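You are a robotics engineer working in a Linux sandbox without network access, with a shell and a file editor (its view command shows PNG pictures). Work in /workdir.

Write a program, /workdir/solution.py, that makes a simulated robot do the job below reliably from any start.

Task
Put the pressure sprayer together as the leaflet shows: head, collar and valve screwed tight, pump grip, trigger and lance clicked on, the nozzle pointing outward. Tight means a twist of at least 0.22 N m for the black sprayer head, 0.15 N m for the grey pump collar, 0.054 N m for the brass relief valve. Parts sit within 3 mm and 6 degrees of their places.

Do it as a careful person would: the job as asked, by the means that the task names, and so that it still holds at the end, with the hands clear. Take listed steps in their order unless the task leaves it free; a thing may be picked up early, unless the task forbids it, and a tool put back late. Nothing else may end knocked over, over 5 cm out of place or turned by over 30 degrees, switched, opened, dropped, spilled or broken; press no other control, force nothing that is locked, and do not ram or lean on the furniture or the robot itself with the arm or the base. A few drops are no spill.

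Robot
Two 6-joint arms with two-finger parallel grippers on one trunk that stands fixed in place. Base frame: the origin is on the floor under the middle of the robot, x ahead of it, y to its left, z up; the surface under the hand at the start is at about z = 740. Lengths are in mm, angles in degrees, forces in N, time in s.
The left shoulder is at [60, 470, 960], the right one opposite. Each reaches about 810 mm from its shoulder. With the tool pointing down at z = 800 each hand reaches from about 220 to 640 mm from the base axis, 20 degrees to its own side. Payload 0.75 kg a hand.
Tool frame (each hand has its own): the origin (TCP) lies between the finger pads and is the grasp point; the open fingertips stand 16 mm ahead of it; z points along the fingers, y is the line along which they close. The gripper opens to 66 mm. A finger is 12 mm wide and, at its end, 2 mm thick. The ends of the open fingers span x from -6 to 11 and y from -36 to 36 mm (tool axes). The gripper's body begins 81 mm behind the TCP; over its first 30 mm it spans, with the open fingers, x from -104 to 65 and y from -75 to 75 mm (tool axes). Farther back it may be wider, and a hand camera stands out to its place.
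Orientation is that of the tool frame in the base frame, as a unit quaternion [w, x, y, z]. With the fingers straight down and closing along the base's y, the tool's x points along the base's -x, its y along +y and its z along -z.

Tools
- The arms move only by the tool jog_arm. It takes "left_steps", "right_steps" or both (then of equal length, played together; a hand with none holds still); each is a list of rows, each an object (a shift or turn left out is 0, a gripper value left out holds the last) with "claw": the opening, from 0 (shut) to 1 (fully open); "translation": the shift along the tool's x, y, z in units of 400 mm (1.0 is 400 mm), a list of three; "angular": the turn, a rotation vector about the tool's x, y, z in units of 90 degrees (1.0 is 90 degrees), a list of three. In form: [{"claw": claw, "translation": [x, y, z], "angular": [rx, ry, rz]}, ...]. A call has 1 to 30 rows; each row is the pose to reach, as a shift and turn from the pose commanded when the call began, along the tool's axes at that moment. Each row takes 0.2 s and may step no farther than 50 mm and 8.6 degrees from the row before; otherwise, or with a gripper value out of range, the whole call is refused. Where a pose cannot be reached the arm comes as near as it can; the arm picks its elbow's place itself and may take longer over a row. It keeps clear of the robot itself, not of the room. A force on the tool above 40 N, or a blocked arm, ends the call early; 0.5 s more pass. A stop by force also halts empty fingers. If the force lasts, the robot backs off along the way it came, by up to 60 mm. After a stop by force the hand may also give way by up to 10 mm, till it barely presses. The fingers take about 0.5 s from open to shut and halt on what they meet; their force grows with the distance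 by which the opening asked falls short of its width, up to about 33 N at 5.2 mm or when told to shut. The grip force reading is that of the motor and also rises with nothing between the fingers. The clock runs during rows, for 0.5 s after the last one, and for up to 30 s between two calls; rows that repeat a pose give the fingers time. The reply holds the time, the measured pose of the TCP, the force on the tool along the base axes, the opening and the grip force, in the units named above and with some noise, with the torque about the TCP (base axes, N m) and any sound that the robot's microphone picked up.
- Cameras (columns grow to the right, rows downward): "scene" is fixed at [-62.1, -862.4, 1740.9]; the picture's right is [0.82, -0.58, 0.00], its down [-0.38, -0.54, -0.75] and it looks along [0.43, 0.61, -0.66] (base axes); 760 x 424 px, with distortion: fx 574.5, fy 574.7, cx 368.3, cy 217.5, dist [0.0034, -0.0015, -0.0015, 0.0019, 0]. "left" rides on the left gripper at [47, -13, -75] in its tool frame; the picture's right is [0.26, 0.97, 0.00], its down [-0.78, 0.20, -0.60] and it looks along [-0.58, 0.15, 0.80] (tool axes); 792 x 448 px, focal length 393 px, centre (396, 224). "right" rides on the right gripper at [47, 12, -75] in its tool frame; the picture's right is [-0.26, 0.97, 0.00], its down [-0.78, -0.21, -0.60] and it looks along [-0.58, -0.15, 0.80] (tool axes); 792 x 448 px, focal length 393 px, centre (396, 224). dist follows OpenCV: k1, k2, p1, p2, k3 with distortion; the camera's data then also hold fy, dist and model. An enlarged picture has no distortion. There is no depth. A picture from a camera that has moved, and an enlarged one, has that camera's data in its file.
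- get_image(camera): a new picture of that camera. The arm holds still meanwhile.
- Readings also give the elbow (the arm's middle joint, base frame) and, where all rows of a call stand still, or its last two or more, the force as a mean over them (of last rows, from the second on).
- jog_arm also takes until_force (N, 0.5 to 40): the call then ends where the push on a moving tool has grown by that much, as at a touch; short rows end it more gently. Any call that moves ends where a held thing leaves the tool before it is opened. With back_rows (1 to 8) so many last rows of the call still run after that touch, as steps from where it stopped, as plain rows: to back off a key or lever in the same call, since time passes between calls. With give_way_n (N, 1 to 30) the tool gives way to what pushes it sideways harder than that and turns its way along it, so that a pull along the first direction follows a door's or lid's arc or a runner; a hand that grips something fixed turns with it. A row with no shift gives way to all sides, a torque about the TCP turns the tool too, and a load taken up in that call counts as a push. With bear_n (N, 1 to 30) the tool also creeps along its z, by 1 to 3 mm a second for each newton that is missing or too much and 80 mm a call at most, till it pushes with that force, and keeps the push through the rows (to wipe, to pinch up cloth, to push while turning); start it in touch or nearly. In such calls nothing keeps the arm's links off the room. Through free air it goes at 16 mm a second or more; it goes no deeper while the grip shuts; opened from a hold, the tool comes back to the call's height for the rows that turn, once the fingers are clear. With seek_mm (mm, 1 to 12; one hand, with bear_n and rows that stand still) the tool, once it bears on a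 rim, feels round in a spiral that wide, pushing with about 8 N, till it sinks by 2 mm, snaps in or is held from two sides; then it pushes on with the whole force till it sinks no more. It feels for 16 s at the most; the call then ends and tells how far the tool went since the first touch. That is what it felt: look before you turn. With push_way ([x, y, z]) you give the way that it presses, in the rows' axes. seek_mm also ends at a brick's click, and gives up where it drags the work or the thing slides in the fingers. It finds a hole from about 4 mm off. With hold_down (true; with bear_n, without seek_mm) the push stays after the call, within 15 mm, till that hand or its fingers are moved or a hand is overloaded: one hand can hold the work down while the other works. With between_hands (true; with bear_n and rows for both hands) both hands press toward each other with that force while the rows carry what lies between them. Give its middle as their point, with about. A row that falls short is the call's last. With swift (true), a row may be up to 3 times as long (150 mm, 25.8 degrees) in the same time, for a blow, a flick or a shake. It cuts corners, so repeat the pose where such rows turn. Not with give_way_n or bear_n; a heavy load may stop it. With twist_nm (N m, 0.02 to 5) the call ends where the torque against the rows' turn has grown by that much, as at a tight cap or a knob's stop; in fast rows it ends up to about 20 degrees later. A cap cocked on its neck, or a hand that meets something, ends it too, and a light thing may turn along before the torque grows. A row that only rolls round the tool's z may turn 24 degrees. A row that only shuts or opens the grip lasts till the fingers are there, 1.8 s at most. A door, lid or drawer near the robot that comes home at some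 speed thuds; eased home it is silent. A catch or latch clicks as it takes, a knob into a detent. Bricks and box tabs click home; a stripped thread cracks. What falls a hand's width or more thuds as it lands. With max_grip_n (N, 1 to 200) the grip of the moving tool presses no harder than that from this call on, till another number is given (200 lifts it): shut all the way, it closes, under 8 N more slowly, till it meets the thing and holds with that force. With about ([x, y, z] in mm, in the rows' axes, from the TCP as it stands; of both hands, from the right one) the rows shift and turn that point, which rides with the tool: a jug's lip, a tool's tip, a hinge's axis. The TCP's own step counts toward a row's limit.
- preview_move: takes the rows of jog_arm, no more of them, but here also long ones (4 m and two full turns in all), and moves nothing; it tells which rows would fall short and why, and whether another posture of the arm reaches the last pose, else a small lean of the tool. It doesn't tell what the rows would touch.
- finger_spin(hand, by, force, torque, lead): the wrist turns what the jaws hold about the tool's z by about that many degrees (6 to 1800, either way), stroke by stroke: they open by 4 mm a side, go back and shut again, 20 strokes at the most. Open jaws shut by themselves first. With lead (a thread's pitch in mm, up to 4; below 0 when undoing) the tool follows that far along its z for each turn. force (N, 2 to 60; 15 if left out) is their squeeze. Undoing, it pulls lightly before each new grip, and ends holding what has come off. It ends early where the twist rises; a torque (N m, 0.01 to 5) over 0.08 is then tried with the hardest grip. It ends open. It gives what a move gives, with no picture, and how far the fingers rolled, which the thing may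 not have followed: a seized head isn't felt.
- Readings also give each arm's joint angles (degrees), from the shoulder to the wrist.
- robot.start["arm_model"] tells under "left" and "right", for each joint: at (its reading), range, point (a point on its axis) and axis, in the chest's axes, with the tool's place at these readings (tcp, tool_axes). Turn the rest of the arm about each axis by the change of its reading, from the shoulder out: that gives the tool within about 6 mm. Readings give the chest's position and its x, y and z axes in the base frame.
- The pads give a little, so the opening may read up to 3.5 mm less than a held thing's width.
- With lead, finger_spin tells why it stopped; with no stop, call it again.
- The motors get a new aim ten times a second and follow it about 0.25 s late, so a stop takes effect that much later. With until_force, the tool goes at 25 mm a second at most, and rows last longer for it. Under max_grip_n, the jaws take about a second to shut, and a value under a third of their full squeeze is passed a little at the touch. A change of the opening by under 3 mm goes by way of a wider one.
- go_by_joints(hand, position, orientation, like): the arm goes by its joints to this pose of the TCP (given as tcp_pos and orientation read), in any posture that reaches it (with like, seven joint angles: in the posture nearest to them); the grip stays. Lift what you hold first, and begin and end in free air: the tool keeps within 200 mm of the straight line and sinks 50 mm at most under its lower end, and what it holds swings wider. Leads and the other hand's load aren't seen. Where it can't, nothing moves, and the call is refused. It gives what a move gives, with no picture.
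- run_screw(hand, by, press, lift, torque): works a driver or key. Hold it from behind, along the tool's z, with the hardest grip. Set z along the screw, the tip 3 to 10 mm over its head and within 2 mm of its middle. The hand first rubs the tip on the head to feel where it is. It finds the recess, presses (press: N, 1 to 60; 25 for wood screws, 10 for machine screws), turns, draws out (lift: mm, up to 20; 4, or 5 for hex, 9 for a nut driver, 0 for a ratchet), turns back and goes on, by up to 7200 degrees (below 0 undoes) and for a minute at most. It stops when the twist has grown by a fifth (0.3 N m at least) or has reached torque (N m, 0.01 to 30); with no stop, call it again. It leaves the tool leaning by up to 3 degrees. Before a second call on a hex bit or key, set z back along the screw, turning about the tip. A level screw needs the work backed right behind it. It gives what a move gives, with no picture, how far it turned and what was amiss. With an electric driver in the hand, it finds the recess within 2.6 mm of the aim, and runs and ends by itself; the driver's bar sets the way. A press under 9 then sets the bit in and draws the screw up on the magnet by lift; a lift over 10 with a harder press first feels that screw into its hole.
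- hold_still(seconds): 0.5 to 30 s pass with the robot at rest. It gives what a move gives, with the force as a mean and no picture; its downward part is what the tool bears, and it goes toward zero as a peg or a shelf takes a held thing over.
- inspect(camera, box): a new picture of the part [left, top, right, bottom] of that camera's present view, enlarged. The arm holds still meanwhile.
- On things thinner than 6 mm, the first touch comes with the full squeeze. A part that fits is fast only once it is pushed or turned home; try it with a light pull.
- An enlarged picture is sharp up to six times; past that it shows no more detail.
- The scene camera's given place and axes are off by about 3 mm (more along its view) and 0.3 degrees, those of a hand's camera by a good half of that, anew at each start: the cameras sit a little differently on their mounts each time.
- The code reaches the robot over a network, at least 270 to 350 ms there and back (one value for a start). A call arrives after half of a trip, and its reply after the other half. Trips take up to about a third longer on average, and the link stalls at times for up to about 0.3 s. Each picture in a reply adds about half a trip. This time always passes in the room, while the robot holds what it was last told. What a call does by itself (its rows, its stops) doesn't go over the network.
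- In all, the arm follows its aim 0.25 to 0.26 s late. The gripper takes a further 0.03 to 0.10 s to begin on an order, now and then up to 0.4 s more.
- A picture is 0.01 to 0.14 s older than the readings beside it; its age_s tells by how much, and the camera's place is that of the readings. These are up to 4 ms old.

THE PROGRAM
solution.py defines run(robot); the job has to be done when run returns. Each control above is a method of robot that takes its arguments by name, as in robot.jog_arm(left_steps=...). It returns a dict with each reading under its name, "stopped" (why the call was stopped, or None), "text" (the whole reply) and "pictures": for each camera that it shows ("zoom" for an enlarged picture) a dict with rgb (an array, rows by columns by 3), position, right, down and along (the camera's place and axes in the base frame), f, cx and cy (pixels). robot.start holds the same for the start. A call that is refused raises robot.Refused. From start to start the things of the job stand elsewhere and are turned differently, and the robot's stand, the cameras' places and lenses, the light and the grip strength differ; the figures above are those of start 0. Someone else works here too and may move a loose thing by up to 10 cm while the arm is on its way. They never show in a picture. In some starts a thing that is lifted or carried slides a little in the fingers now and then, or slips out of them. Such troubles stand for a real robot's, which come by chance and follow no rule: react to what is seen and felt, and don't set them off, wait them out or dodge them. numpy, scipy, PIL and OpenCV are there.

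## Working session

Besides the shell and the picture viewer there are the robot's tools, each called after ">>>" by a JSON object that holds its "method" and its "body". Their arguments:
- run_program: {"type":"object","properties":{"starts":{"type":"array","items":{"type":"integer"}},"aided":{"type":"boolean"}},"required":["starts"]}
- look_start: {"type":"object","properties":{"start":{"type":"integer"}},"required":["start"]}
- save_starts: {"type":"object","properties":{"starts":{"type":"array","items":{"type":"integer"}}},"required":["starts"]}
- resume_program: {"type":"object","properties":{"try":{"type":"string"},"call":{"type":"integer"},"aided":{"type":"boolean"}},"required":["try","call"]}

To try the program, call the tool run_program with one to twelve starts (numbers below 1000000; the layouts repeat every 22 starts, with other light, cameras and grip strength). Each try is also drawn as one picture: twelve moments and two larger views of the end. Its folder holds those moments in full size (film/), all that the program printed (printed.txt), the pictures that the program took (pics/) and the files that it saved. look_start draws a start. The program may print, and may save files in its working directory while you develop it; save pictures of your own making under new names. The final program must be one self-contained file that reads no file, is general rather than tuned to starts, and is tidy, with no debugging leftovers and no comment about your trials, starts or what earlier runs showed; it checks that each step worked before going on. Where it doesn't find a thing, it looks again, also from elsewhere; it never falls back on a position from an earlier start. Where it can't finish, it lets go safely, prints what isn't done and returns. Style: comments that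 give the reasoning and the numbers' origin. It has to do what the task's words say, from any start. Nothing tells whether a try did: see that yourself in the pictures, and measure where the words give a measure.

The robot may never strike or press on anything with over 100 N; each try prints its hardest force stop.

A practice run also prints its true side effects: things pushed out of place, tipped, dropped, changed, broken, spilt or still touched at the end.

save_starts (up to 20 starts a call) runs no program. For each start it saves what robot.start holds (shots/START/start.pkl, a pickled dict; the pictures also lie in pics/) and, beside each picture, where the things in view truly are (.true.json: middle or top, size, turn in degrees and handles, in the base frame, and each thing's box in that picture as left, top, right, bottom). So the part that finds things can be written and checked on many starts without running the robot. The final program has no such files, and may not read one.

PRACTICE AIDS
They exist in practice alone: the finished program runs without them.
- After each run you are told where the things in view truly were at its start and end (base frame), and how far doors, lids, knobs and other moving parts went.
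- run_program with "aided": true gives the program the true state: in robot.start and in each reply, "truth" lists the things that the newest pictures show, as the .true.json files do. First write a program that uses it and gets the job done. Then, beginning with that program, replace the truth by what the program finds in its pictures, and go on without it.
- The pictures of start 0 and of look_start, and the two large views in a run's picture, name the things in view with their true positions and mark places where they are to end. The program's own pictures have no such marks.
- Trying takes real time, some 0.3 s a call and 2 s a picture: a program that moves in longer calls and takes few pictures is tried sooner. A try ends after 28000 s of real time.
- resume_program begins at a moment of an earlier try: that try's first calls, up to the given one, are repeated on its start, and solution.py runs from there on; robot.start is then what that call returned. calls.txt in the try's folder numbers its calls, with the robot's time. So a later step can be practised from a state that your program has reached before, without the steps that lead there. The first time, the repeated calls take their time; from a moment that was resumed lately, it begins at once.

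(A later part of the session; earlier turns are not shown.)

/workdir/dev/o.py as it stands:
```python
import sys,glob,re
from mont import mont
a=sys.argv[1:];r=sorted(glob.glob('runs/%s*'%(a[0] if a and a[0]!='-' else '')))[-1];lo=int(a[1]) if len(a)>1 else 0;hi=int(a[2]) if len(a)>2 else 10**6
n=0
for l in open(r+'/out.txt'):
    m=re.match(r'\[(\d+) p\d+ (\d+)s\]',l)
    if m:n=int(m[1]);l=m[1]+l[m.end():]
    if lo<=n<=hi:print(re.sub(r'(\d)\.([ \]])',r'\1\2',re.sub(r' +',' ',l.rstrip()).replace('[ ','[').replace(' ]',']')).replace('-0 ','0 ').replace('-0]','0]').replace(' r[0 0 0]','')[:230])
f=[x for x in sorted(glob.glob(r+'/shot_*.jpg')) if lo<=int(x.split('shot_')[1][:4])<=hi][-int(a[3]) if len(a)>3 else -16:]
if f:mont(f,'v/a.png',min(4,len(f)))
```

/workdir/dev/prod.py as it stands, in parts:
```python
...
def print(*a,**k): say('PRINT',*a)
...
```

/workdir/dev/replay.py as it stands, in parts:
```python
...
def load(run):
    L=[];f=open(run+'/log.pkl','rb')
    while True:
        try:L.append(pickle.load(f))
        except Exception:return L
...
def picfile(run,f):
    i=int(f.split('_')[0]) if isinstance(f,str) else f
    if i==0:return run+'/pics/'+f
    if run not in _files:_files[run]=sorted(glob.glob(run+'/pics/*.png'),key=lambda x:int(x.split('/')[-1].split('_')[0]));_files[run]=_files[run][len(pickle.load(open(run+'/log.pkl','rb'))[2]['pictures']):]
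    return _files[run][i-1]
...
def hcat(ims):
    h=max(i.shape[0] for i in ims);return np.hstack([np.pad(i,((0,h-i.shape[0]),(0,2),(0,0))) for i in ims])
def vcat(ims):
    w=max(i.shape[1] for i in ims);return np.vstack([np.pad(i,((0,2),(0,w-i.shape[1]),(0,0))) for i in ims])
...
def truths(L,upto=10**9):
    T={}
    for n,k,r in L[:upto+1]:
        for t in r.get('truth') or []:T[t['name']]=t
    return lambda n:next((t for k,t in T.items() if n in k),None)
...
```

```bash
cd /workdir; cat src/50_fitting.py; sed -n '/def look/,/^def /p' src/40_camera.py | head -70
```

```text
# --------------------------------------------------------------------------------------
# Fitting the things' edges to pictures
# --------------------------------------------------------------------------------------

CAMERA_PLAY = {"left": 0.5, "right": 0.5, "scene": 1.0}     # mm left over after the calibration
CANDIDATES = 5                                              # picture edges kept for each model point


def in_sight(view, points, things):
    """Which points the view shows, hidden neither by these things nor by the robot."""
    eye = view.frame[:3, 3]
    pixels, depth = view.project(points)
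    seen = view.shows(pixels, 2) & (depth > 15)
    if not seen.any():
        return seen
    rays = points - eye
    for thing in things:
        if thing.local is not None:
            frame = thing.pose_in(view)
            towards = carry(frame, thing.middle) - eye
            share = np.clip(rays @ towards / (rays ** 2).sum(1), 0, 1)
            near = seen & (norm(share[:, None] * rays - towards) < thing.radius + 1)
            if near.any():
                seen[near] = ~Placed(thing.shape, frame).hides(points[near], eye)
    if seen.any():
        seen[seen] = ~view.robot.hides(points[seen], eye, margin=0.8)
    return seen


class Sighting:
    """One thing's visible edge points in one view, and the picture's edges within `reach` of each.

    offsets, strengths: how far along its normal (mm) each candidate lies, and how clear it is.
    slopes: how a point moves along its normal with the thing's twist about its middle.
    normals: those normals in the base frame.
    """

    def __init__(self, view, thing, things, reach):
        frame = thing.pose_in(view)
        eye = view.frame[:3, 3]
        grain = max(norm(carry(frame, thing.middle) - eye) / view.focal, reach / 24, 0.1)   # mm a pixel
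        self.view, self.thing, self.grain = view, thing, grain
        rows = Placed(thing.shape, frame).edges(eye, max(2.5 * grain, min(thing.radius / 30, 8 * grain), 0.7))
        rows = rows[in_sight(view, rows[:, 0], things)]
        normals = np.cross(unit(rows[:, 0] - eye), rows[:, 1])
        rows, normals = rows[norm(normals) > 0.25], unit(normals[norm(normals) > 0.25])
        outward = (normals * rows[:, 2]).sum(1)
        self.points, self.normals = rows[:, 0], np.where(outward[:, None] < 0, -normals, normals)
        self.outline = outward != 0
        self.weights = np.where(self.outline, 1.0, 0.6)
        arms, ways = carry(inverse(frame), self.points) - thing.middle, self.normals @ frame[:3, :3]
        self.slopes = np.c_[np.cross(arms, ways), ways]
        self.offsets = self.strengths = np.zeros((0, CANDIDATES))
        if len(rows):
            self.search(max(int(reach / grain) + 2, 5))

    def search(self, count):
        view, grain = self.view, self.grain
        sideways = np.cross(self.normals, unit(self.points - view.frame[:3, 3]))
        steps, lanes = np.arange(-count - 2, count + 3) * grain, np.arange(-2, 3) * grain
        spots = (self.points[:, None, None] + steps[:, None] * self.normals[:, None, None]
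                 + lanes[:, None, None] * sideways[:, None, None])
        strip = view.sample(spots, grain)                       # point, lane, step, colour
        tone = np.log(strip + 14)       # contrast counts by ratio, except in the noise of the darkest tones
        line = tone.mean(1)
        across = norm(line[:, 2:] - line[:, :-2])
        along = norm(tone[:, 3:].mean(1) - tone[:, :2].mean(1))[:, 1:-1] * 2 / 3
        before, here, after = across[:, :-2], across[:, 1:-1], across[:, 2:]
        clear = here ** 2 / (here ** 2 + 0.07 ** 2 + 6 * along[:, 1:-1] ** 2) * (here / (here + 0.1)) ** 0.5
        clear *= (here > before) & (here >= after)
        offsets = steps[2:-2] + grain * np.clip((after - before) / (4 * here - 2 * after - 2 * before + 1e-9), -1, 1)
        best = np.argsort(-clear * np.exp(-(offsets / steps[-1]) ** 2 / 2), axis=1)[:, :CANDIDATES]
        self.offsets, self.strengths = (np.take_along_axis(a, best, 1) for a in (offsets, clear))

    def matches(self):
        """For each point, from 0 to 1: whether a clear edge lies on it."""
        return (self.strengths * np.exp(-self.offsets ** 2 / (2 * max(0.4, self.grain) ** 2))).max(1, initial=0)


class Fit:
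    """Moves things until their edges lie on those in the views.

    `doubts` gives for each thing the spread of its twist about its middle, in its own axes.
    The first view's camera is taken as true; the others may shift by their play.
    Afterwards `quality` is each thing's share of matched edge, and `sureness` its covariance.
    """

    def __init__(self, views, doubts, things):
        self.views, self.movers = [view for view in views if view is not None], list(doubts)
        self.things = [thing for thing in things if thing not in doubts] + self.movers
        plays = [np.full(3, CAMERA_PLAY[view.camera] if i else 0.01) for i, view in enumerate(self.views)]
        self.spreads = np.concatenate([np.maximum(doubts[thing], 1e-4) for thing in self.movers] + plays)
        self.state, self.random = np.zeros(len(self.spreads)), np.random.default_rng(0)
        self.origins = [thing.local for thing in self.movers], [view.frame for view in self.views]
        reach = max(2.5 * norm(doubts[thing] * np.repeat([thing.radius / 2, 1], 3)) / 1.7 for thing in self.movers)
        reach = min(reach, 16.0) + 1.5
        try:
            while reach > 1.6:
                self.improve(reach, tries=48)
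                reach /= 2
            self.improve(1.2, tries=1)
            self.sightings = self.look(1.2)
        finally:
            for view, frame in zip(self.views, self.origins[1]):
                view.frame = frame
        self.quality, self.sureness = {}, {}
        for i, thing in enumerate(self.movers):
            own = [s for s in self.sightings if s.thing is thing]
            self.quality[thing] = sum(s.matches() @ s.weights for s in own) / (sum(s.weights.sum() for s in own) + 5)
            self.sureness[thing] = self.covariance[6 * i:6 * i + 6, 6 * i:6 * i + 6]

    def look(self, reach):
        return [Sighting(view, thing, self.things, reach) for view in self.views for thing in self.movers]

    def improve(self, reach, tries):
        """Robust least squares from several random beginnings at once; the best end is kept."""
        sightings, blocks = self.look(reach), []
        for s in sightings:
            blocks.append(np.zeros((len(s.points), len(self.state))))
            thing, view = 6 * self.movers.index(s.thing), 6 * len(self.movers) + 3 * self.views.index(s.view)
            blocks[-1][:, thing:thing + 6], blocks[-1][:, view:view + 3] = s.slopes, -s.normals
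        slopes = np.vstack(blocks)
        offsets = np.vstack([s.offsets for s in sightings]).T[:, None].astype(np.float32)
        strengths = np.vstack([s.strengths * s.weights[:, None] for s in sightings]).T[:, None].astype(np.float32)
        finest = np.concatenate([np.full(len(s.points), max(0.25, 0.7 * s.grain)) for s in sightings])
        prior = self.spreads ** -2.0
        steps = self.random.normal(size=(tries, len(prior))) * self.spreads * 1.3
        steps[0] = 0
        steps /= np.maximum(1, np.sqrt(((steps @ slopes.T) ** 2).sum(1) / (len(slopes) + 1)) * 2.5 / reach)[:, None]
        for width in np.geomspace(reach / 3, max(reach / 12, 0.25), 8):
            variance = (np.maximum(width, finest) ** 2).astype(np.float32)
            misses = offsets - (steps @ slopes.T).astype(np.float32)
            likely = strengths * np.exp(np.maximum(-misses ** 2 / (2 * variance), -30))
            total = likely.sum(0) + 0.15                # the chance that the true edge isn't seen
            trust = 0.15 / variance / total             # neighbouring points err together
            pull = (trust * (likely * misses).sum(0)) @ slopes - prior * (self.state + steps)
            curvature = (slopes.T * (trust * likely.sum(0))[:, None]) @ slopes + np.diag(prior)
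            steps = steps + 1.3 * np.linalg.solve(curvature, pull[..., None])[..., 0]
        merit = 0.15 * np.log(likely.max(0, initial=0) + 0.15).sum(1) - (self.state + steps) ** 2 @ prior / 2
        self.state = self.state + steps[merit.argmax()]
        self.covariance = np.linalg.inv(curvature[merit.argmax()])
        twists, shifts = np.split(self.state, [6 * len(self.movers)])
        for thing, origin, twist in zip(self.movers, self.origins[0], twists.reshape(-1, 6)):
            thing.local = origin @ shift(*thing.middle) @ twist_pose(twist) @ shift(*-thing.middle)
        for view, origin, offset in zip(self.views, self.origins[1], shifts.reshape(-1, 3)):
            view.frame = shift(*offset) @ origin


    def look(self, camera):
        return View(self, camera, self.link.call("get_image", camera=camera)["pictures"][camera])

    def zoom(self, camera, points, margin=10.0):
        """An enlarged picture of the points with `margin` mm round them; None if out of sight."""
        whole = self.first[camera]
        if camera != "scene":
            whole.joints[camera] = self.arms[camera].joints
        whole.place(self)
        pixels, depth = whole.project(np.atleast_2d(points))
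        inside = whole.shows(pixels)
        if not inside.any():
            return None
        pixels, pad = pixels[inside], (margin * whole.focal / depth[inside])[:, None]
        low, high = (pixels - pad).min(0), (pixels + pad).max(0)
        size = np.array(whole.rgb.shape[1::-1])
        half = size / 2 * np.clip(((high - low) / size).max(), 1 / 6, 1)    # sharp up to six times
        middle = np.clip((low + high) / 2, half, size - half)
        box = [int(round(edge)) for edge in np.r_[middle - half, middle + half]]
        return View(self, camera, self.link.call("inspect", camera=camera, box=box)["pictures"]["zoom"])


def find_features(view):
```

```bash
cd /workdir; sed -n 1,62p dev/replay.py; cat dev/o.sh; for r in 100 102 94; do grep -A7 "enter(R 201 barrel" runs/039_start$r/out.txt | cut -c1-150; done
```

```text
import pickle,cv2,numpy as np,glob,sys
from core import *
from mont import mont,plot
np.set_printoptions(suppress=True,precision=2,linewidth=190)
def load(run):
    L=[];f=open(run+'/log.pkl','rb')
    while True:
        try:L.append(pickle.load(f))
        except Exception:return L
def withpics(run,r):
    r=dict(r);r['pictures']={c:dict(p,rgb=cv2.imread(picfile(run,p['file']))[:,:,::-1]) for c,p in r['pictures'].items()};return r
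class Fake:
    def __init__(s,start):s.start=start
def views_of(run,L,rig,lo=1,hi=9999):
    V={}
    for n,k,r in L[1:]:
        if 'left_tcp_pos' in r:rig.link.readings=r
        for c,p in r['pictures'].items():
            i=int(p['file'].split('_')[0])
            if lo<=i<=hi:V[i]=View(rig,k['camera'],withpics(run,r)['pictures'][c])
    return V
def open_run(run):
    L=load(run);rig=Rig(Fake(withpics(run,L[0][2])))
    try:
        e=pickle.load(open(run+'/cal.pkl','rb'))
        for c in e:rig.errors_of(c)[:]=e[c]
    except FileNotFoundError:pass
    return L,rig

_files={}
def picfile(run,f):
    i=int(f.split('_')[0]) if isinstance(f,str) else f
    if i==0:return run+'/pics/'+f
    if run not in _files:_files[run]=sorted(glob.glob(run+'/pics/*.png'),key=lambda x:int(x.split('/')[-1].split('_')[0]));_files[run]=_files[run][len(pickle.load(open(run+'/log.pkl','rb'))[2]['pictures']):]
    return _files[run][i-1]
def rectify(v,O,ex,ey,xr,yr,s,step=5,gamma=1):
    xs=np.arange(xr[0],xr[1],1/s);ys=np.arange(yr[1],yr[0],-1/s)
    P=np.asarray(O)+xs[None,:,None]*ex+ys[:,None,None]*ey;u=v.project(P)[0].astype(np.float32)
    im=cv2.remap(v.rgb[:,:,::-1],u[...,0],u[...,1],cv2.INTER_CUBIC);im=(255*(im/255)**gamma).astype(np.uint8);g=im.copy()
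    for x in np.arange(np.ceil(xr[0]/step)*step,xr[1],step):cv2.line(g,(int(round((x-xr[0])*s)),0),(int(round((x-xr[0])*s)),9999),(255,0,0) if x%(2*step)==0 else (255,255,0))
    for y in np.arange(np.ceil(yr[0]/step)*step,yr[1],step):cv2.line(g,(0,int(round((yr[1]-y)*s))),(9999,int(round((yr[1]-y)*s))),(255,0,0) if y%(2*step)==0 else (255,255,0))
    im=cv2.addWeighted(im,.72,g,.28,0)
    for x in np.arange(np.ceil(xr[0]/step/2)*step*2,xr[1],step*2):cv2.putText(im,'%d'%x,(int((x-xr[0])*s)-6,10),0,.35,(255,0,0))
    for y in np.arange(np.ceil(yr[0]/step/2)*step*2,yr[1],step*2):cv2.putText(im,'%d'%y,(0,int((yr[1]-y)*s)+4),0,.35,(255,0,0))
    return im
def hcat(ims):
    h=max(i.shape[0] for i in ims);return np.hstack([np.pad(i,((0,h-i.shape[0]),(0,2),(0,0))) for i in ims])
def vcat(ims):
    w=max(i.shape[1] for i in ims);return np.vstack([np.pad(i,((0,2),(0,w-i.shape[1]),(0,0))) for i in ims])
def draw(view,things,occ=None,size=400,focus=None,margin=1.15,gamma=.8,flip=True,shiftcam=None,rad=None):
    """crop round the focus with model edges as dots"""
    occ=occ if occ is not None else things;focus=things[0] if focus is None else focus
    c=carry(focus.pose_in(view),focus.middle) if hasattr(focus,'middle') else np.asarray(focus,float);u,d=view.project(c);r=(rad or focus.radius*margin)*view.focal/d;s=size/2/r
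    sg=-1 if flip and view.frame[2,1]>0 else 1
    M=np.array([[sg*s,0,size/2-sg*s*u[0]],[0,sg*s,size/2-sg*s*u[1]]]);src=view.rgb[:,:,::-1]
    if s<.7:src=cv2.GaussianBlur(src,(0,0),.4/s)
    im=cv2.warpAffine(np.ascontiguousarray(src),M,(size,size),flags=cv2.INTER_CUBIC);im=(255*(im/255)**gamma).astype(np.uint8)
    for t in things:
        S=Sighting(view,t,occ,1.2)
        for p,m,o in zip(view.project(S.points)[0],S.matches(),S.outline):
            q=M@np.r_[p,1];cv2.circle(im,(int(q[0]*16),int(q[1]*16)),14,((0,255,0) if o else (255,255,0)) if m>.3 else (255,0,255),-1,cv2.LINE_AA,4)
    return im
#!/bin/bash
# o.sh run [from [to]] : out.txt between these calls + montage of the last 20 shots in that range
cd /workdir; ./py dev/o.py "$@"
[438 p988 715s] enter(R 201 barrel)
[441 p991 719s] ..fit() -> [rod,barrel] rod q0.69 d[ 0.2  0.1 -0.4] r[ 0.1 -0.4  0. ] barrel q0.70 d[ 0.5 -0.5  0. ] r[ 0. -0. -0.] rl 
[441 p991 719s] .measure(R 201 barrel) ->  rel[ 1.  -0.4  8.8] tilt0.4 
[444 p994 724s] .settle(R tries=25) -> 0.91 miss[-0.1  0.4  0.8] 0.3deg 
[450 p1001 729s] ..fit() -> [rod,barrel] rod q0.75 d[ 0.1  0.2 -1. ] r[ 0.2  0.  -0. ] barrel q0.70 d[-0.1 -0.4 -0.1] r[ 0. -0. -0.] rl 
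[450 p1001 729s] .measure(R 201 barrel) ->  rel[-0.3  0.3 -9.7] tilt1.1 
[455 p1013 739s] lower(R 4) ->  off[0.1 1.3 2.9] tilt0.4 yaw135 
[455 p1013 739s] release(R)
[381 p866 685s] enter(R 201 barrel)
[384 p870 690s] ..fit() -> [rod,barrel] rod q0.77 d[-0.1  0.1 -0.4] r[-0.   0.3  0. ] barrel q0.74 d[-0.1 -0.1  0.1] r[ 0.  0. -0.] rl 
[384 p870 690s] .measure(R 201 barrel) ->  rel[-0.   0.5  4.8] tilt0.2 
[392 p878 701s] .settle(R tries=25) -> 1.09 miss[-0.1 -0.4 -1. ] 0.3deg 
[399 p887 708s] ..fit() -> [rod,barrel] rod q0.83 d[ 0.3  1.8 -0.7] r[ 1.6 -0.4  0. ] barrel q0.76 d[-0.3  0.4  0.1] r[-0.  0.  0.] rl 
[399 p887 708s] .measure(R 201 barrel) ->  rel[ -0.3   0.4 -13.6] tilt1.0 
[403 p898 718s] lower(R 4) ->  off[-0.4  0.3  4.9] tilt0.1 yaw-90 
[403 p898 718s] release(R)
[423 p916 728s] enter(R 201 barrel)
[426 p919 732s] ..fit() -> [rod,barrel] rod q0.77 d[ 0.2  0.3 -0.8] r[ 0.  -0.1  0. ] barrel q0.78 d[0.4 0.2 0.1] r[-0.  0.  0.] rl 
[426 p919 732s] .measure(R 201 barrel) ->  rel[1.4 1.  2. ] tilt0.3 
[437 p927 746s] .settle(R tries=25) -> 0.40 miss[ 0.4 -0.   0.2] 0.4deg 
[443 p935 751s] ..fit() -> [rod,barrel] rod q0.76 d[ 0.3  0.2 -0.2] r[ 0.1 -0.1  0. ] barrel q0.78 d[-0.2  1.  -0. ] r[-0.  0.  0.] rl 
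[443 p935 751s] .measure(R 201 barrel) ->  rel[-0.1 -0.6 -8.9] tilt1.3 
[448 p948 762s] lower(R 4) ->  off[0.3 0.1 3.8] tilt0.1 yaw-45 
[448 p948 762s] release(R)
```

```bash
cd /workdir; cat >> dev/replay.py <<'E'
def pics_at(run,L,call):
    return [cv2.imread(picfile(run,p['file'])) for p in L[call][2]['pictures'].values()]
E
cat > /tmp/c.py <<'E'
from replay import *
run='runs/039_start109';L=load(run);ims=[]
for c in (477,495,510,523,536,554,540,481):
    im=pics_at(run,L,c)[0];b,g,r=[im[...,i].astype(int) for i in range(3)]
    m=((r>1.9*g)&(r>90)).astype(np.uint8);n,lab,st,cen=cv2.connectedComponentsWithStats(m);k=[i for i in range(1,n) if abs(cen[i][0]-396)<80];k=max(k,key=lambda i:st[i][4]);x,y=cen[k].astype(int)
    t=cv2.resize(im[y-60:y+60,x-60:x+60][::-1,::-1],(384,384),interpolation=cv2.INTER_CUBIC);cv2.putText(t,str(c),(3,15),0,.5,(0,255,255));ims.append(t)
    T=truths(L,c);print(c,T('rod')['centre'],T('rod')['tilt'],T('barrel')['centre'])
cv2.imwrite('v/a.png',vcat([hcat(ims[:4]),hcat(ims[4:])]))
E
./py /tmp/c.py; grep -h "plans.*h133" runs/039*/out.txt | cut -c1-100
```

```text
477 [329.0, 81.0, 1012.0] 2 [327.0, 77.0, 882.0]
495 [323.0, 80.0, 1012.0] 2 [327.0, 77.0, 882.0]
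510 [324.0, 80.0, 1012.0] 3 [327.0, 77.0, 882.0]
523 [326.0, 82.0, 1012.0] 3 [327.0, 77.0, 882.0]
536 [328.0, 84.0, 1012.0] 3 [327.0, 77.0, 882.0]
554 [324.0, 75.0, 1012.0] 3 [327.0, 77.0, 882.0]
540 [326.0, 80.0, 1017.0] 3 [327.0, 77.0, 882.0]
481 [325.0, 77.0, 1013.0] 1 [327.0, 77.0, 882.0]
[422 p963 682s] plans plan(r c0.8 h133 pitch60 roll0 yaw135) plan(r c0.8 h133 pitch60 roll0 yaw150) 
[384 p807 638s] plans plan(r c0.8 h133 pitch60 roll0 yaw75) plan(r c0.8 h133 pitch60 roll0 yaw60) cp
[364 p837 651s] plans plan(r c0.8 h133 pitch60 roll0 yaw-90) plan(r c0.8 h133 pitch60 roll0 yaw-30) 
[370 p799 640s] plans plan(r c0.8 h133 pitch60 roll0 yaw-75) plan(r c0.8 h133 pitch60 roll0 yaw-45) 
[432 p924 729s] plans plan(l c1.0 h133 pitch60 roll0 yaw150) plan(r c1.0 h133 pitch50 roll0 yaw-135)
[562 p1085 815s] plans plan(r c0.8 h133 pitch60 roll0 yaw45) plan(r c0.8 h133 pitch60 roll0 yaw105) 
[442 p913 729s] plans plan(r c1.1 h133 pitch50 roll0 yaw-15) plan(r c1.1 h133 pitch50 roll0 yaw45) c
[409 p886 688s] plans plan(r c1.1 h133 pitch50 roll0 yaw15) plan(r c1.1 h133 pitch50 roll0 yaw30) cp
[689 p1251 1070s] plans plan(l c0.8 h133 pitch60 roll0 yaw-60) plan(l c0.8 h133 pitch60 roll0 yaw-45
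[406 p889 694s] plans plan(r c0.8 h133 pitch60 roll0 yaw-45) plan(r c0.8 h133 pitch60 roll0 yaw-15) 
[428 p912 722s] plans plan(r c0.8 h133 pitch60 roll0 yaw75) plan(r c0.8 h133 pitch60 roll0 yaw60) cp
[370 p832 651s] plans plan(r c0.8 h133 pitch60 roll0 yaw-15) plan(r c0.8 h133 pitch60 roll0 yaw-75) 
[390 p836 650s] plans plan(r c0.8 h133 pitch60 roll0 yaw-45) plan(r c0.8 h133 pitch60 roll0 yaw-60) 
```

View /workdir/v/a.png

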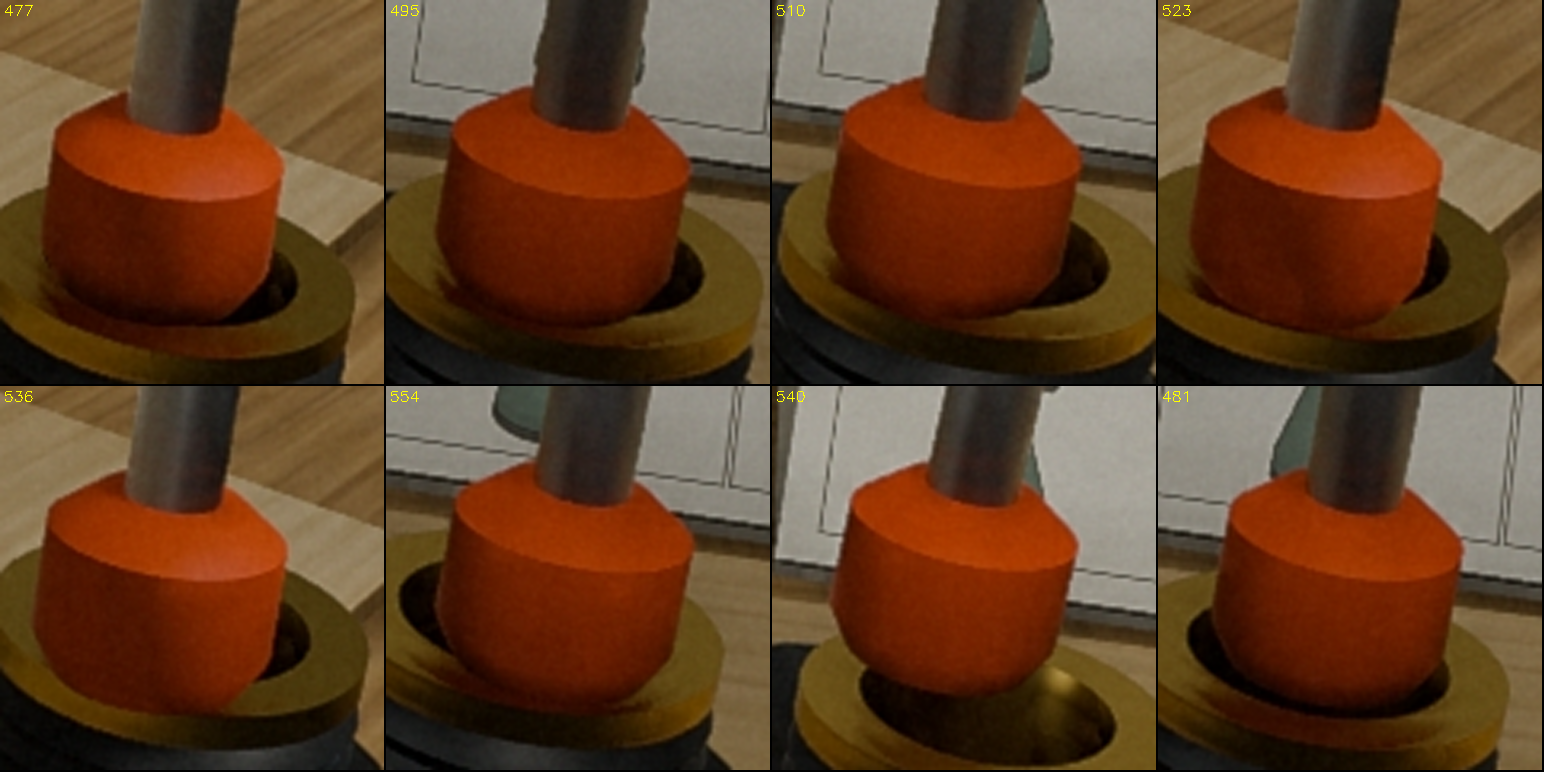

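```bash
cd /workdir; dev/o.sh 039_start107 205 300 12 | grep -v "fit() -> \[head\] "; ./py dev/forces.py 039_start107 216 250
```

```text
205 .settle(L) -> 0.70
207 grasp -> plan(l c0.3 h34 pitch80 roll0 yaw-210) w52.1 q[-28 60 44 10 69 -49]
208 hold_over(L)
211 .watch(R 220 20 [head]) -> az8 el9 d225
213 ..fit() -> [flask] flask q0.58 d[1.5 0.3 -1.2] rl
213 .locate([R,L]) -> [292.3 22.8 738.8] y0 true [293.0, 21.0, 815.0] y-145 t0
215 enter(L 157.20 seal)
218 ..fit() -> [head,seal] head q0.66 d[0 -0.1 0] r[-0.3 0 0] seal q0.77 d[0.9 -0.6 1] lr
218 .measure(L 157.20 seal) -> rel[0.4 -0.2 3.9] tilt0.4
225 .settle(L tries=25) -> 0.73 miss[-0.2 -0.3 -0.6] 0.5deg
231 ..fit() -> [head,seal] head q0.65 d[0 -0.1 -0.1] r[-0.1 -0.3 0.2] seal q0.86 d[0.2 -0.3 -0.2] lr
231 .measure(L 157.20 seal) -> rel[-0.6 0.2 0.7] tilt0.5
235 ..fit() -> [head,seal] head q0.67 d[0.1 0 0.1] r[0.3 0.2 0] seal q0.86 d[0 0.3 0] lr
235 .measure(L 157.20 seal) -> rel[-0.7 -0.1 0.9] tilt0.2
238 .settle(L tries=25) -> 0.59 miss[-0.3 -0.2 0.5] 0.1deg
244 ..fit() -> [head,seal] head q0.67 d[0 0.1 -0.3] r[-0.2 -0.8 0.2] seal q0.85 d[0.1 -0.8 -0.1] lr
244 .measure(L 157.20 seal) -> rel[1 -0.2 0.7] tilt0.5
248 ..fit() -> [head,seal] head q0.68 d[0 -0.1 0] r[-0.2 0.4 0.2] seal q0.86 d[-0.3 1.2 -0.1] lr
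248 .measure(L 157.20 seal) -> rel[0.3 0.3 1.1] tilt0.6
248 .settle(L tries=25) -> 0.94 miss[-0.3 -0.3 0.9] 0.6deg
252 ..fit() -> [head,seal] head q0.67 d[0 -0.1 0] r[-0.1 0 0.1] seal q0.86 d[-0.1 0.2 -0.2] lr
252 .measure(L 157.20 seal) -> rel[0 0.4 1.1] tilt0.7
255 .watch(R 220 20 [head]) -> az53 el10 d313
257 ..fit() -> [head,seal] head q0.70 d[0 0.1 0.1] r[0.6 0.2 0.2] seal q0.79 d[-1.9 2.9 0.4] lr
257 .measure(L 157.20 seal) -> rel[1.3 -2.9 4] tilt0.4
259 .settle(L tries=25) -> 0.80 miss[-0.4 0.3 0.6] 0.8deg
264 ..fit() -> [head,seal] head q0.69 d[0.2 -0.2 0.2] r[-0.1 0.4 0] seal q0.90 d[1.3 -0.8 -0.2] lr
264 .measure(L 157.20 seal) -> rel[0.3 -0.2 1] tilt0.4
268 ..fit() -> [head,seal] head q0.71 d[0 0 0.1] r[0.5 0.5 0.1] seal q0.90 d[-0.2 0.4 0.1] lr
268 .measure(L 157.20 seal) -> rel[-1 -0.1 1] tilt0.3
277 .settle(L tries=25) -> 0.31 miss[-0.3 -0.1 0] 0.7deg
283 ..fit() -> [head,seal] head q0.70 d[0 -0.1 -0.1] r[-0.3 -0.4 0.1] seal q0.90 d[0.2 0.2 0.1] lr
283 .measure(L 157.20 seal) -> rel[-0.5 0.4 0.9] tilt0.1
286 .watch(R 220 20 [head]) -> az-7 el11 d226
288 ..fit() -> [head,seal] head q0.65 d[-0.1 -0.1 -0.1] r[-0.6 0.1 0.2] seal q0.79 d[0.3 -3.1 -0.3] lr
288 .measure(L 157.20 seal) -> rel[-0.2 3.9 4.4] tilt0.7
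289 .settle(L tries=25) -> 1.11 miss[-0.3 -0.1 -1.1] 0.5deg
295 ..fit() -> [head,seal] head q0.66 d[0 0 -0.4] r[-0.9 -1.5 0.2] seal q0.83 d[0.2 -0.5 0.1] lr
295 .measure(L 157.20 seal) -> rel[0.2 0 0.6] tilt1.4
295 !! enter(L 157.20 seal) Trouble the head keeps landing on the seal
295 PRINT head: the head keeps landing on the seal
295 recover(head regrasp=False)
216 l n4 lead 0.1 0.1 0.5 -0.1 -0.4 0.3 F 1 -2 2 p 297.1 13.3 945.1 w52.1 
219 l n2 lead 0.1 0.3 0.3 -0.1 -0.1 0.3 F 0 -1 2 p 297.2 13.2 944.6 w52.1 
220 l n2 lead 0.2 0.3 0.4 -0.3 -0.3 0.3 F -2 4 -0 p 296.5 14.5 943.4 w52.1 
221 l n2 lead 0.2 0.2 0.4 -0.2 -0.4 0.4 F -2 5 -0 p 296.2 13.2 942.5 w52.1 
222 l n2 lead 0.2 0.2 0.3 0.2 -0.4 0.3 F -3 3 -0 p 296.2 13.2 942.4 w52.1 
223 l n2 lead 0.1 0.1 0.4 0.2 -0.2 0.0 F 1 -1 1 p 297.2 12.6 942.4 w52.1 
224 l n2 lead 0.1 -1.2 0.4 0.0 -0.5 0.0 F 4 -7 -2 p 296.6 14.8 942.1 w52.1 
225 l n2 lead 0.1 -0.9 0.3 -0.1 -0.4 -0.0 F 6 -10 -1 p 296.9 13.8 943.8 w52.1 
226 l n2 lead 0.1 0.5 0.2 -0.0 -0.3 -0.0 F 0 0 1 p 296.5 13.4 943.2 w52.1 
227 l n2 lead 0.1 0.8 -0.1 -0.0 0.2 0.0 F 1 -5 6 p 296.4 13.2 941.6 w52.1 
228 l n2 lead 0.1 1.1 -0.1 0.1 0.1 -0.0 F 0 0 6 p 296.4 13.1 941.6 w52.1 
229 l n2 lead 0.1 1.3 0.0 0.0 -0.0 0.0 F -3 7 4 p 296.4 13.3 941.6 w52.1 
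232 l n1 lead -0.0 -0.0 0.0 0.0 -0.1 0.0 F -1 1 0 p 296.4 13.4 941.6 w52.1 
233 l n3 lead 0.2 -1.1 0.2 -0.1 -0.1 0.3 F 5 -11 -0 p 296.4 13.5 941.9 w52.1 
236 l n2 lead 0.2 -0.9 0.0 -0.1 0.1 0.2 F 5 -11 -1 p 297.4 14.0 942.2 w52.1 
237 l n2 lead 0.1 -0.8 -0.1 0.0 -0.4 0.2 F -1 0 -2 p 295.5 15.6 941.8 w52.1 
238 l n2 lead 0.1 -0.8 -0.0 0.1 -0.3 0.1 F 2 -2 -2 p 297.2 14.0 942.5 w52.1 
239 l n2 lead 0.1 0.6 0.0 -0.0 -0.3 0.2 F -2 2 2 p 297.6 14.0 942.0 w52.1 
240 l n2 lead 0.1 0.8 -0.0 0.1 0.2 0.1 F -1 2 3 p 298.1 12.8 941.7 w52.1 
241 l n2 lead 0.1 1.0 0.0 0.1 0.1 0.1 F 1 0 7 p 298.2 12.8 941.6 w52.1 
242 l n2 lead 0.1 1.3 0.0 0.1 0.1 0.2 F -2 2 7 p 298.2 12.8 941.6 w52.1 
245 l n1 lead -0.0 -0.0 0.0 0.0 -0.0 -0.0 F 3 -4 3 p 298.3 12.7 941.6 w52.1 
246 l n3 lead -0.3 -0.9 0.3 -0.1 0.0 -0.1 F 6 -10 -1 p 296.6 14.2 942.1 w52.1 
249 l n2 lead -0.2 0.6 0.3 -0.1 -0.1 -0.1 F 1 -2 4 p 296.2 14.5 942.0 w52.1 
250 l n2 lead -0.2 0.9 0.2 -0.1 0.0 -0.1 F 4 -5 9 p 296.2 14.4 941.9 w52.1 
```

View /workdir/v/a.png

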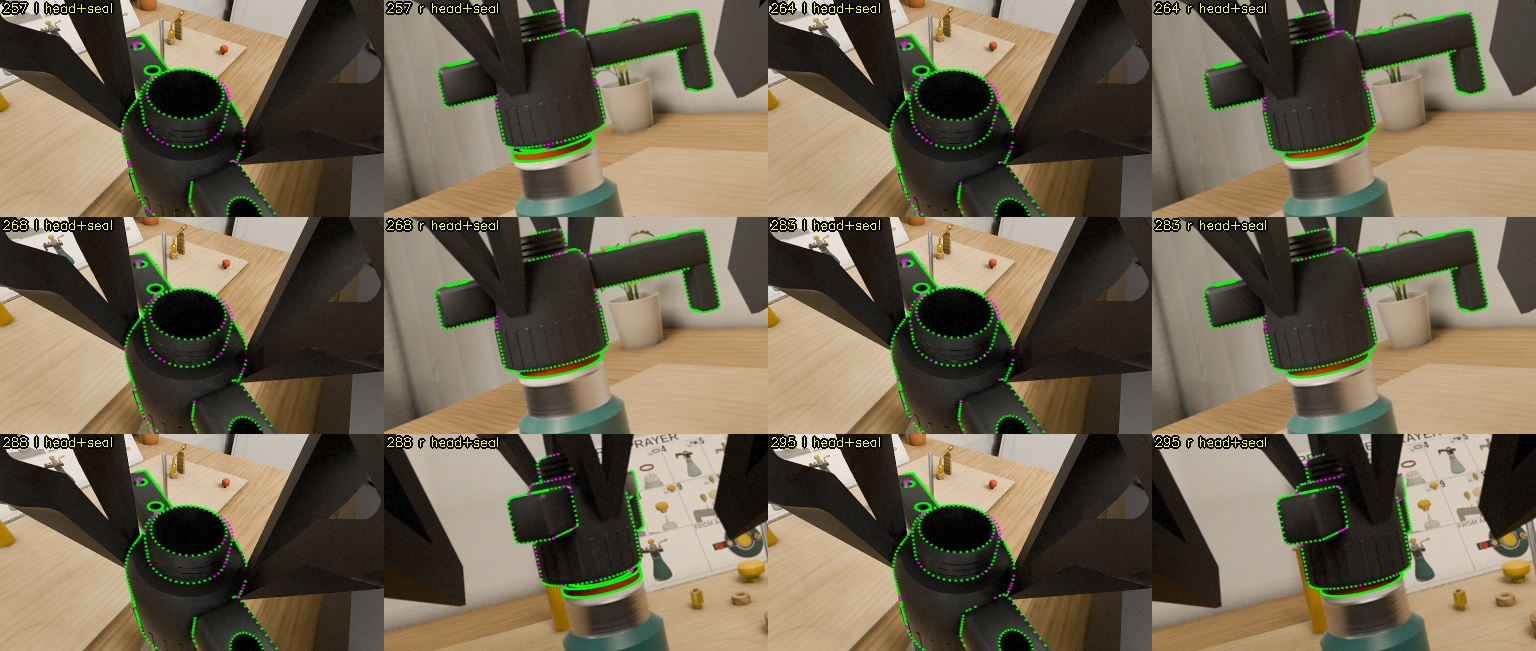

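```bash
cd /workdir; dev/o.sh 039_start99 535 640 12 | grep -v "fit() -> \[head\] " | cut -c1-170; ./py dev/forces.py 039_start99 538 560
```

```text
537 ..fit() -> [collar,head] collar q0.74 d[0 0 0.1] head q0.70 d[0.1 -0.1 -0.1] lr
537 .measure(L 201 head) -> rel[0.2 -0.4 -0.3] tilt0.6
541 ..fit() -> [collar,head] collar q0.71 d[0.3 -0.1 -0.2] r[-0.1 -0.4 0] head q0.65 d[0.2 0.1 -0.1] r[0 0 -0.1] lr
541 .measure(L 201 head) -> rel[-0.4 0.1 7.1] tilt0.3
544 .settle(L tries=25) -> 0.60 miss[0.5 -0.3 -0.2] 0.4deg
550 ..fit() -> [collar,head] collar q0.74 d[-0.3 0.1 0.2] r[0.1 0.3 0] head q0.69 d[-0.1 -0.1 0.2] r[0 0 0.1] lr
550 .measure(L 201 head) -> rel[-0.5 -0.1 -0.2] tilt0.8
554 ..fit() -> [collar,head] collar q0.76 d[-0.2 0.1 0.2] r[0 0.3 0] head q0.68 d[0.1 0 -0.4] r[0 0 -0.1] lr
554 .measure(L 201 head) -> rel[-1.4 1.9 0.6] tilt0.8
559 .settle(L tries=25) -> 0.71 miss[-0.3 -0.4 -0.5] 0.2deg
565 ..fit() -> [collar,head] collar q0.76 d[0.2 -0.2 -0.2] r[0.4 0.3 0] head q0.69 d[0 -0.1 0.4] r[0 0 0.1] lr
565 .measure(L 201 head) -> rel[1.2 -1 -0.4] tilt0.3
568 .watch(R 220 20 [collar]) -> az-22 el11 d309
570 ..fit() -> [collar,head] collar q0.73 d[-0.2 0.1 0.2] r[0.1 0.2 0] head q0.70 d[-0.2 0.9 -0.1] lr
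570 .measure(L 201 head) -> rel[-0.1 1.8 0.2] tilt0.8
574 .settle(L tries=25) -> 0.52 miss[0.1 -0.5 0.2] 0.3deg
580 ..fit() -> [collar,head] collar q0.74 d[0.1 0 -0.1] r[0.1 0.1 0] head q0.71 d[0 -0.9 0] r[0 0 -0.1] lr
580 .measure(L 201 head) -> rel[0.3 -0.1 -0.1] tilt0.1
584 ..fit() -> [collar,head] collar q0.72 d[-0.1 0.1 0.1] r[0.6 0.7 0] head q0.70 d[0 -0.2 -0.4] lr
584 .measure(L 201 head) -> rel[-0.9 1.5 2.6] tilt1.4
592 .settle(L tries=25) -> 0.87 miss[0.1 0.2 0.8] 0.5deg
597 ..fit() -> [collar,head] collar q0.74 d[0.1 -0.1 -0.2] r[0 -0.3 0] head q0.72 d[0 0.4 0.3] r[0 0 0.1] lr
597 .measure(L 201 head) -> rel[0.3 -0.8 0.2] tilt0.7
600 .watch(R 220 20 [collar]) -> az38 el12 d221
602 ..fit() -> [collar,head] collar q0.72 d[-0.1 0.1 0.1] r[0.2 0 0] head q0.67 d[-0.1 0 0.1] lr
602 .measure(L 201 head) -> rel[-0.2 1.1 4] tilt0.5
609 .settle(L tries=25) -> 1.19 miss[0.4 -0.2 -1.1] 0.6deg
615 ..fit() -> [collar,head] collar q0.72 d[0 0 0] head q0.69 d[0.1 -0.2 0] lr
615 .measure(L 201 head) -> rel[1.5 -1.6 -0.3] tilt0.5
615 !! enter(L 201 head) Trouble the collar keeps landing on the head
615 PRINT collar: the collar keeps landing on the head
615 recover(collar regrasp=False)
623 .watch(R 330 ignore=[flask,strainer,seal,head,barrel,rod]) -> az38 el23 d332
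625 .locate([R,L]) -> [292.2 -47.6 740.3] y45 true [291.0, -46.0, 815.0] y-84 t0 true [278.0, -59.0, 907.0] y45 t0
625 hold_over(L)
626 .fit() -> [collar] collar q0.72 d[-0.3 0.1 0.3] r[-0.4 0.5 0] l
628 .watch(R 220 20 [collar]) -> az39 el11 d225
630 .locate([R,L]) -> [292.3 -47.6 739.9] y45 true [291.0, -46.0, 815.0] y-84 t0 true [278.0, -59.0, 907.0] y45 t0
632 .fit() -> [collar] collar q0.70 d[0.1 0 -0.1] r[0.4 0 0] lr
632 enter(L 215 rod)
635 ..fit() -> [collar,rod] collar q0.76 d[0.1 -0.1 -0.2] r[0.1 -0.2 0] rod q0.43 d[0.3 1.3 0] r[-0.5 0.2 0] lr
635 .measure(L 215 rod) -> rel[0.6 -2.4 5.6] tilt0.1
638 .settle(L tries=25) -> 0.68 miss[0.1 -0.3 0.6] 0.8deg
538 l n1 lead -0.1 -0.1 -0.0 0.1 0.1 -0.1 F 3 -6 1 p 289.4 -50.1 956.6 w41.9 
539 l n3 lead -0.3 0.4 -0.2 0.1 -0.3 -0.4 F -3 7 -2 p 288.5 -49.2 965.1 w41.9 
542 l n2 lead -0.2 0.5 -0.3 0.1 0.1 -0.3 F -3 8 -1 p 289.1 -51.1 961.5 w41.9 
543 l n2 lead -0.3 0.4 -0.4 0.1 0.7 -0.4 F 1 -0 2 p 289.5 -50.8 960.7 w41.9 
544 l n2 lead -0.3 0.4 -0.3 0.2 0.4 -0.3 F 0 -0 2 p 288.5 -49.1 960.2 w41.9 
545 l n2 lead -0.2 0.5 -0.3 0.2 -0.0 -0.2 F -2 10 -1 p 287.9 -48.1 958.0 w41.9 
546 l n2 lead -0.2 0.7 -0.2 0.2 -0.1 -0.2 F -2 5 2 p 288.0 -48.4 958.0 w41.9 
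547 l n2 lead -0.2 0.8 0.0 0.1 0.1 -0.2 F -3 9 2 p 288.5 -49.6 957.9 w41.9 
548 l n2 lead -0.2 1.0 0.0 0.1 0.2 -0.3 F 0 0 6 p 288.7 -50.1 957.8 w41.9 
551 l n1 lead 0.0 0.0 -0.1 0.0 0.2 0.0 F 1 -3 2 p 288.6 -50.3 957.8 w41.9 
552 l n3 lead 0.2 -0.7 -0.3 0.2 0.3 -0.3 F 3 -9 -1 p 288.1 -48.1 957.9 w41.9 
555 l n2 lead 0.1 -0.7 -0.2 0.3 0.2 -0.3 F 4 -10 0 p 289.6 -49.1 958.7 w41.9 
556 l n2 lead 0.1 -0.6 -0.3 -0.0 0.2 -0.2 F 3 -5 -2 p 289.6 -49.0 958.8 w41.9 
557 l n2 lead 0.1 -0.5 -0.4 0.0 0.0 -0.1 F 2 -5 -1 p 288.7 -49.2 959.1 w41.9 
558 l n2 lead 0.1 -0.5 -0.4 0.1 -0.0 -0.2 F 1 -1 -2 p 288.6 -49.3 959.3 w41.9 
559 l n2 lead 0.1 -0.5 -0.3 0.2 -0.2 -0.1 F 1 -2 -1 p 289.6 -49.5 959.9 w41.9 
560 l n3 lead 0.1 1.0 -0.8 0.2 0.8 -0.1 F 1 -2 3 p 290.2 -50.5 958.1 w41.9 
```

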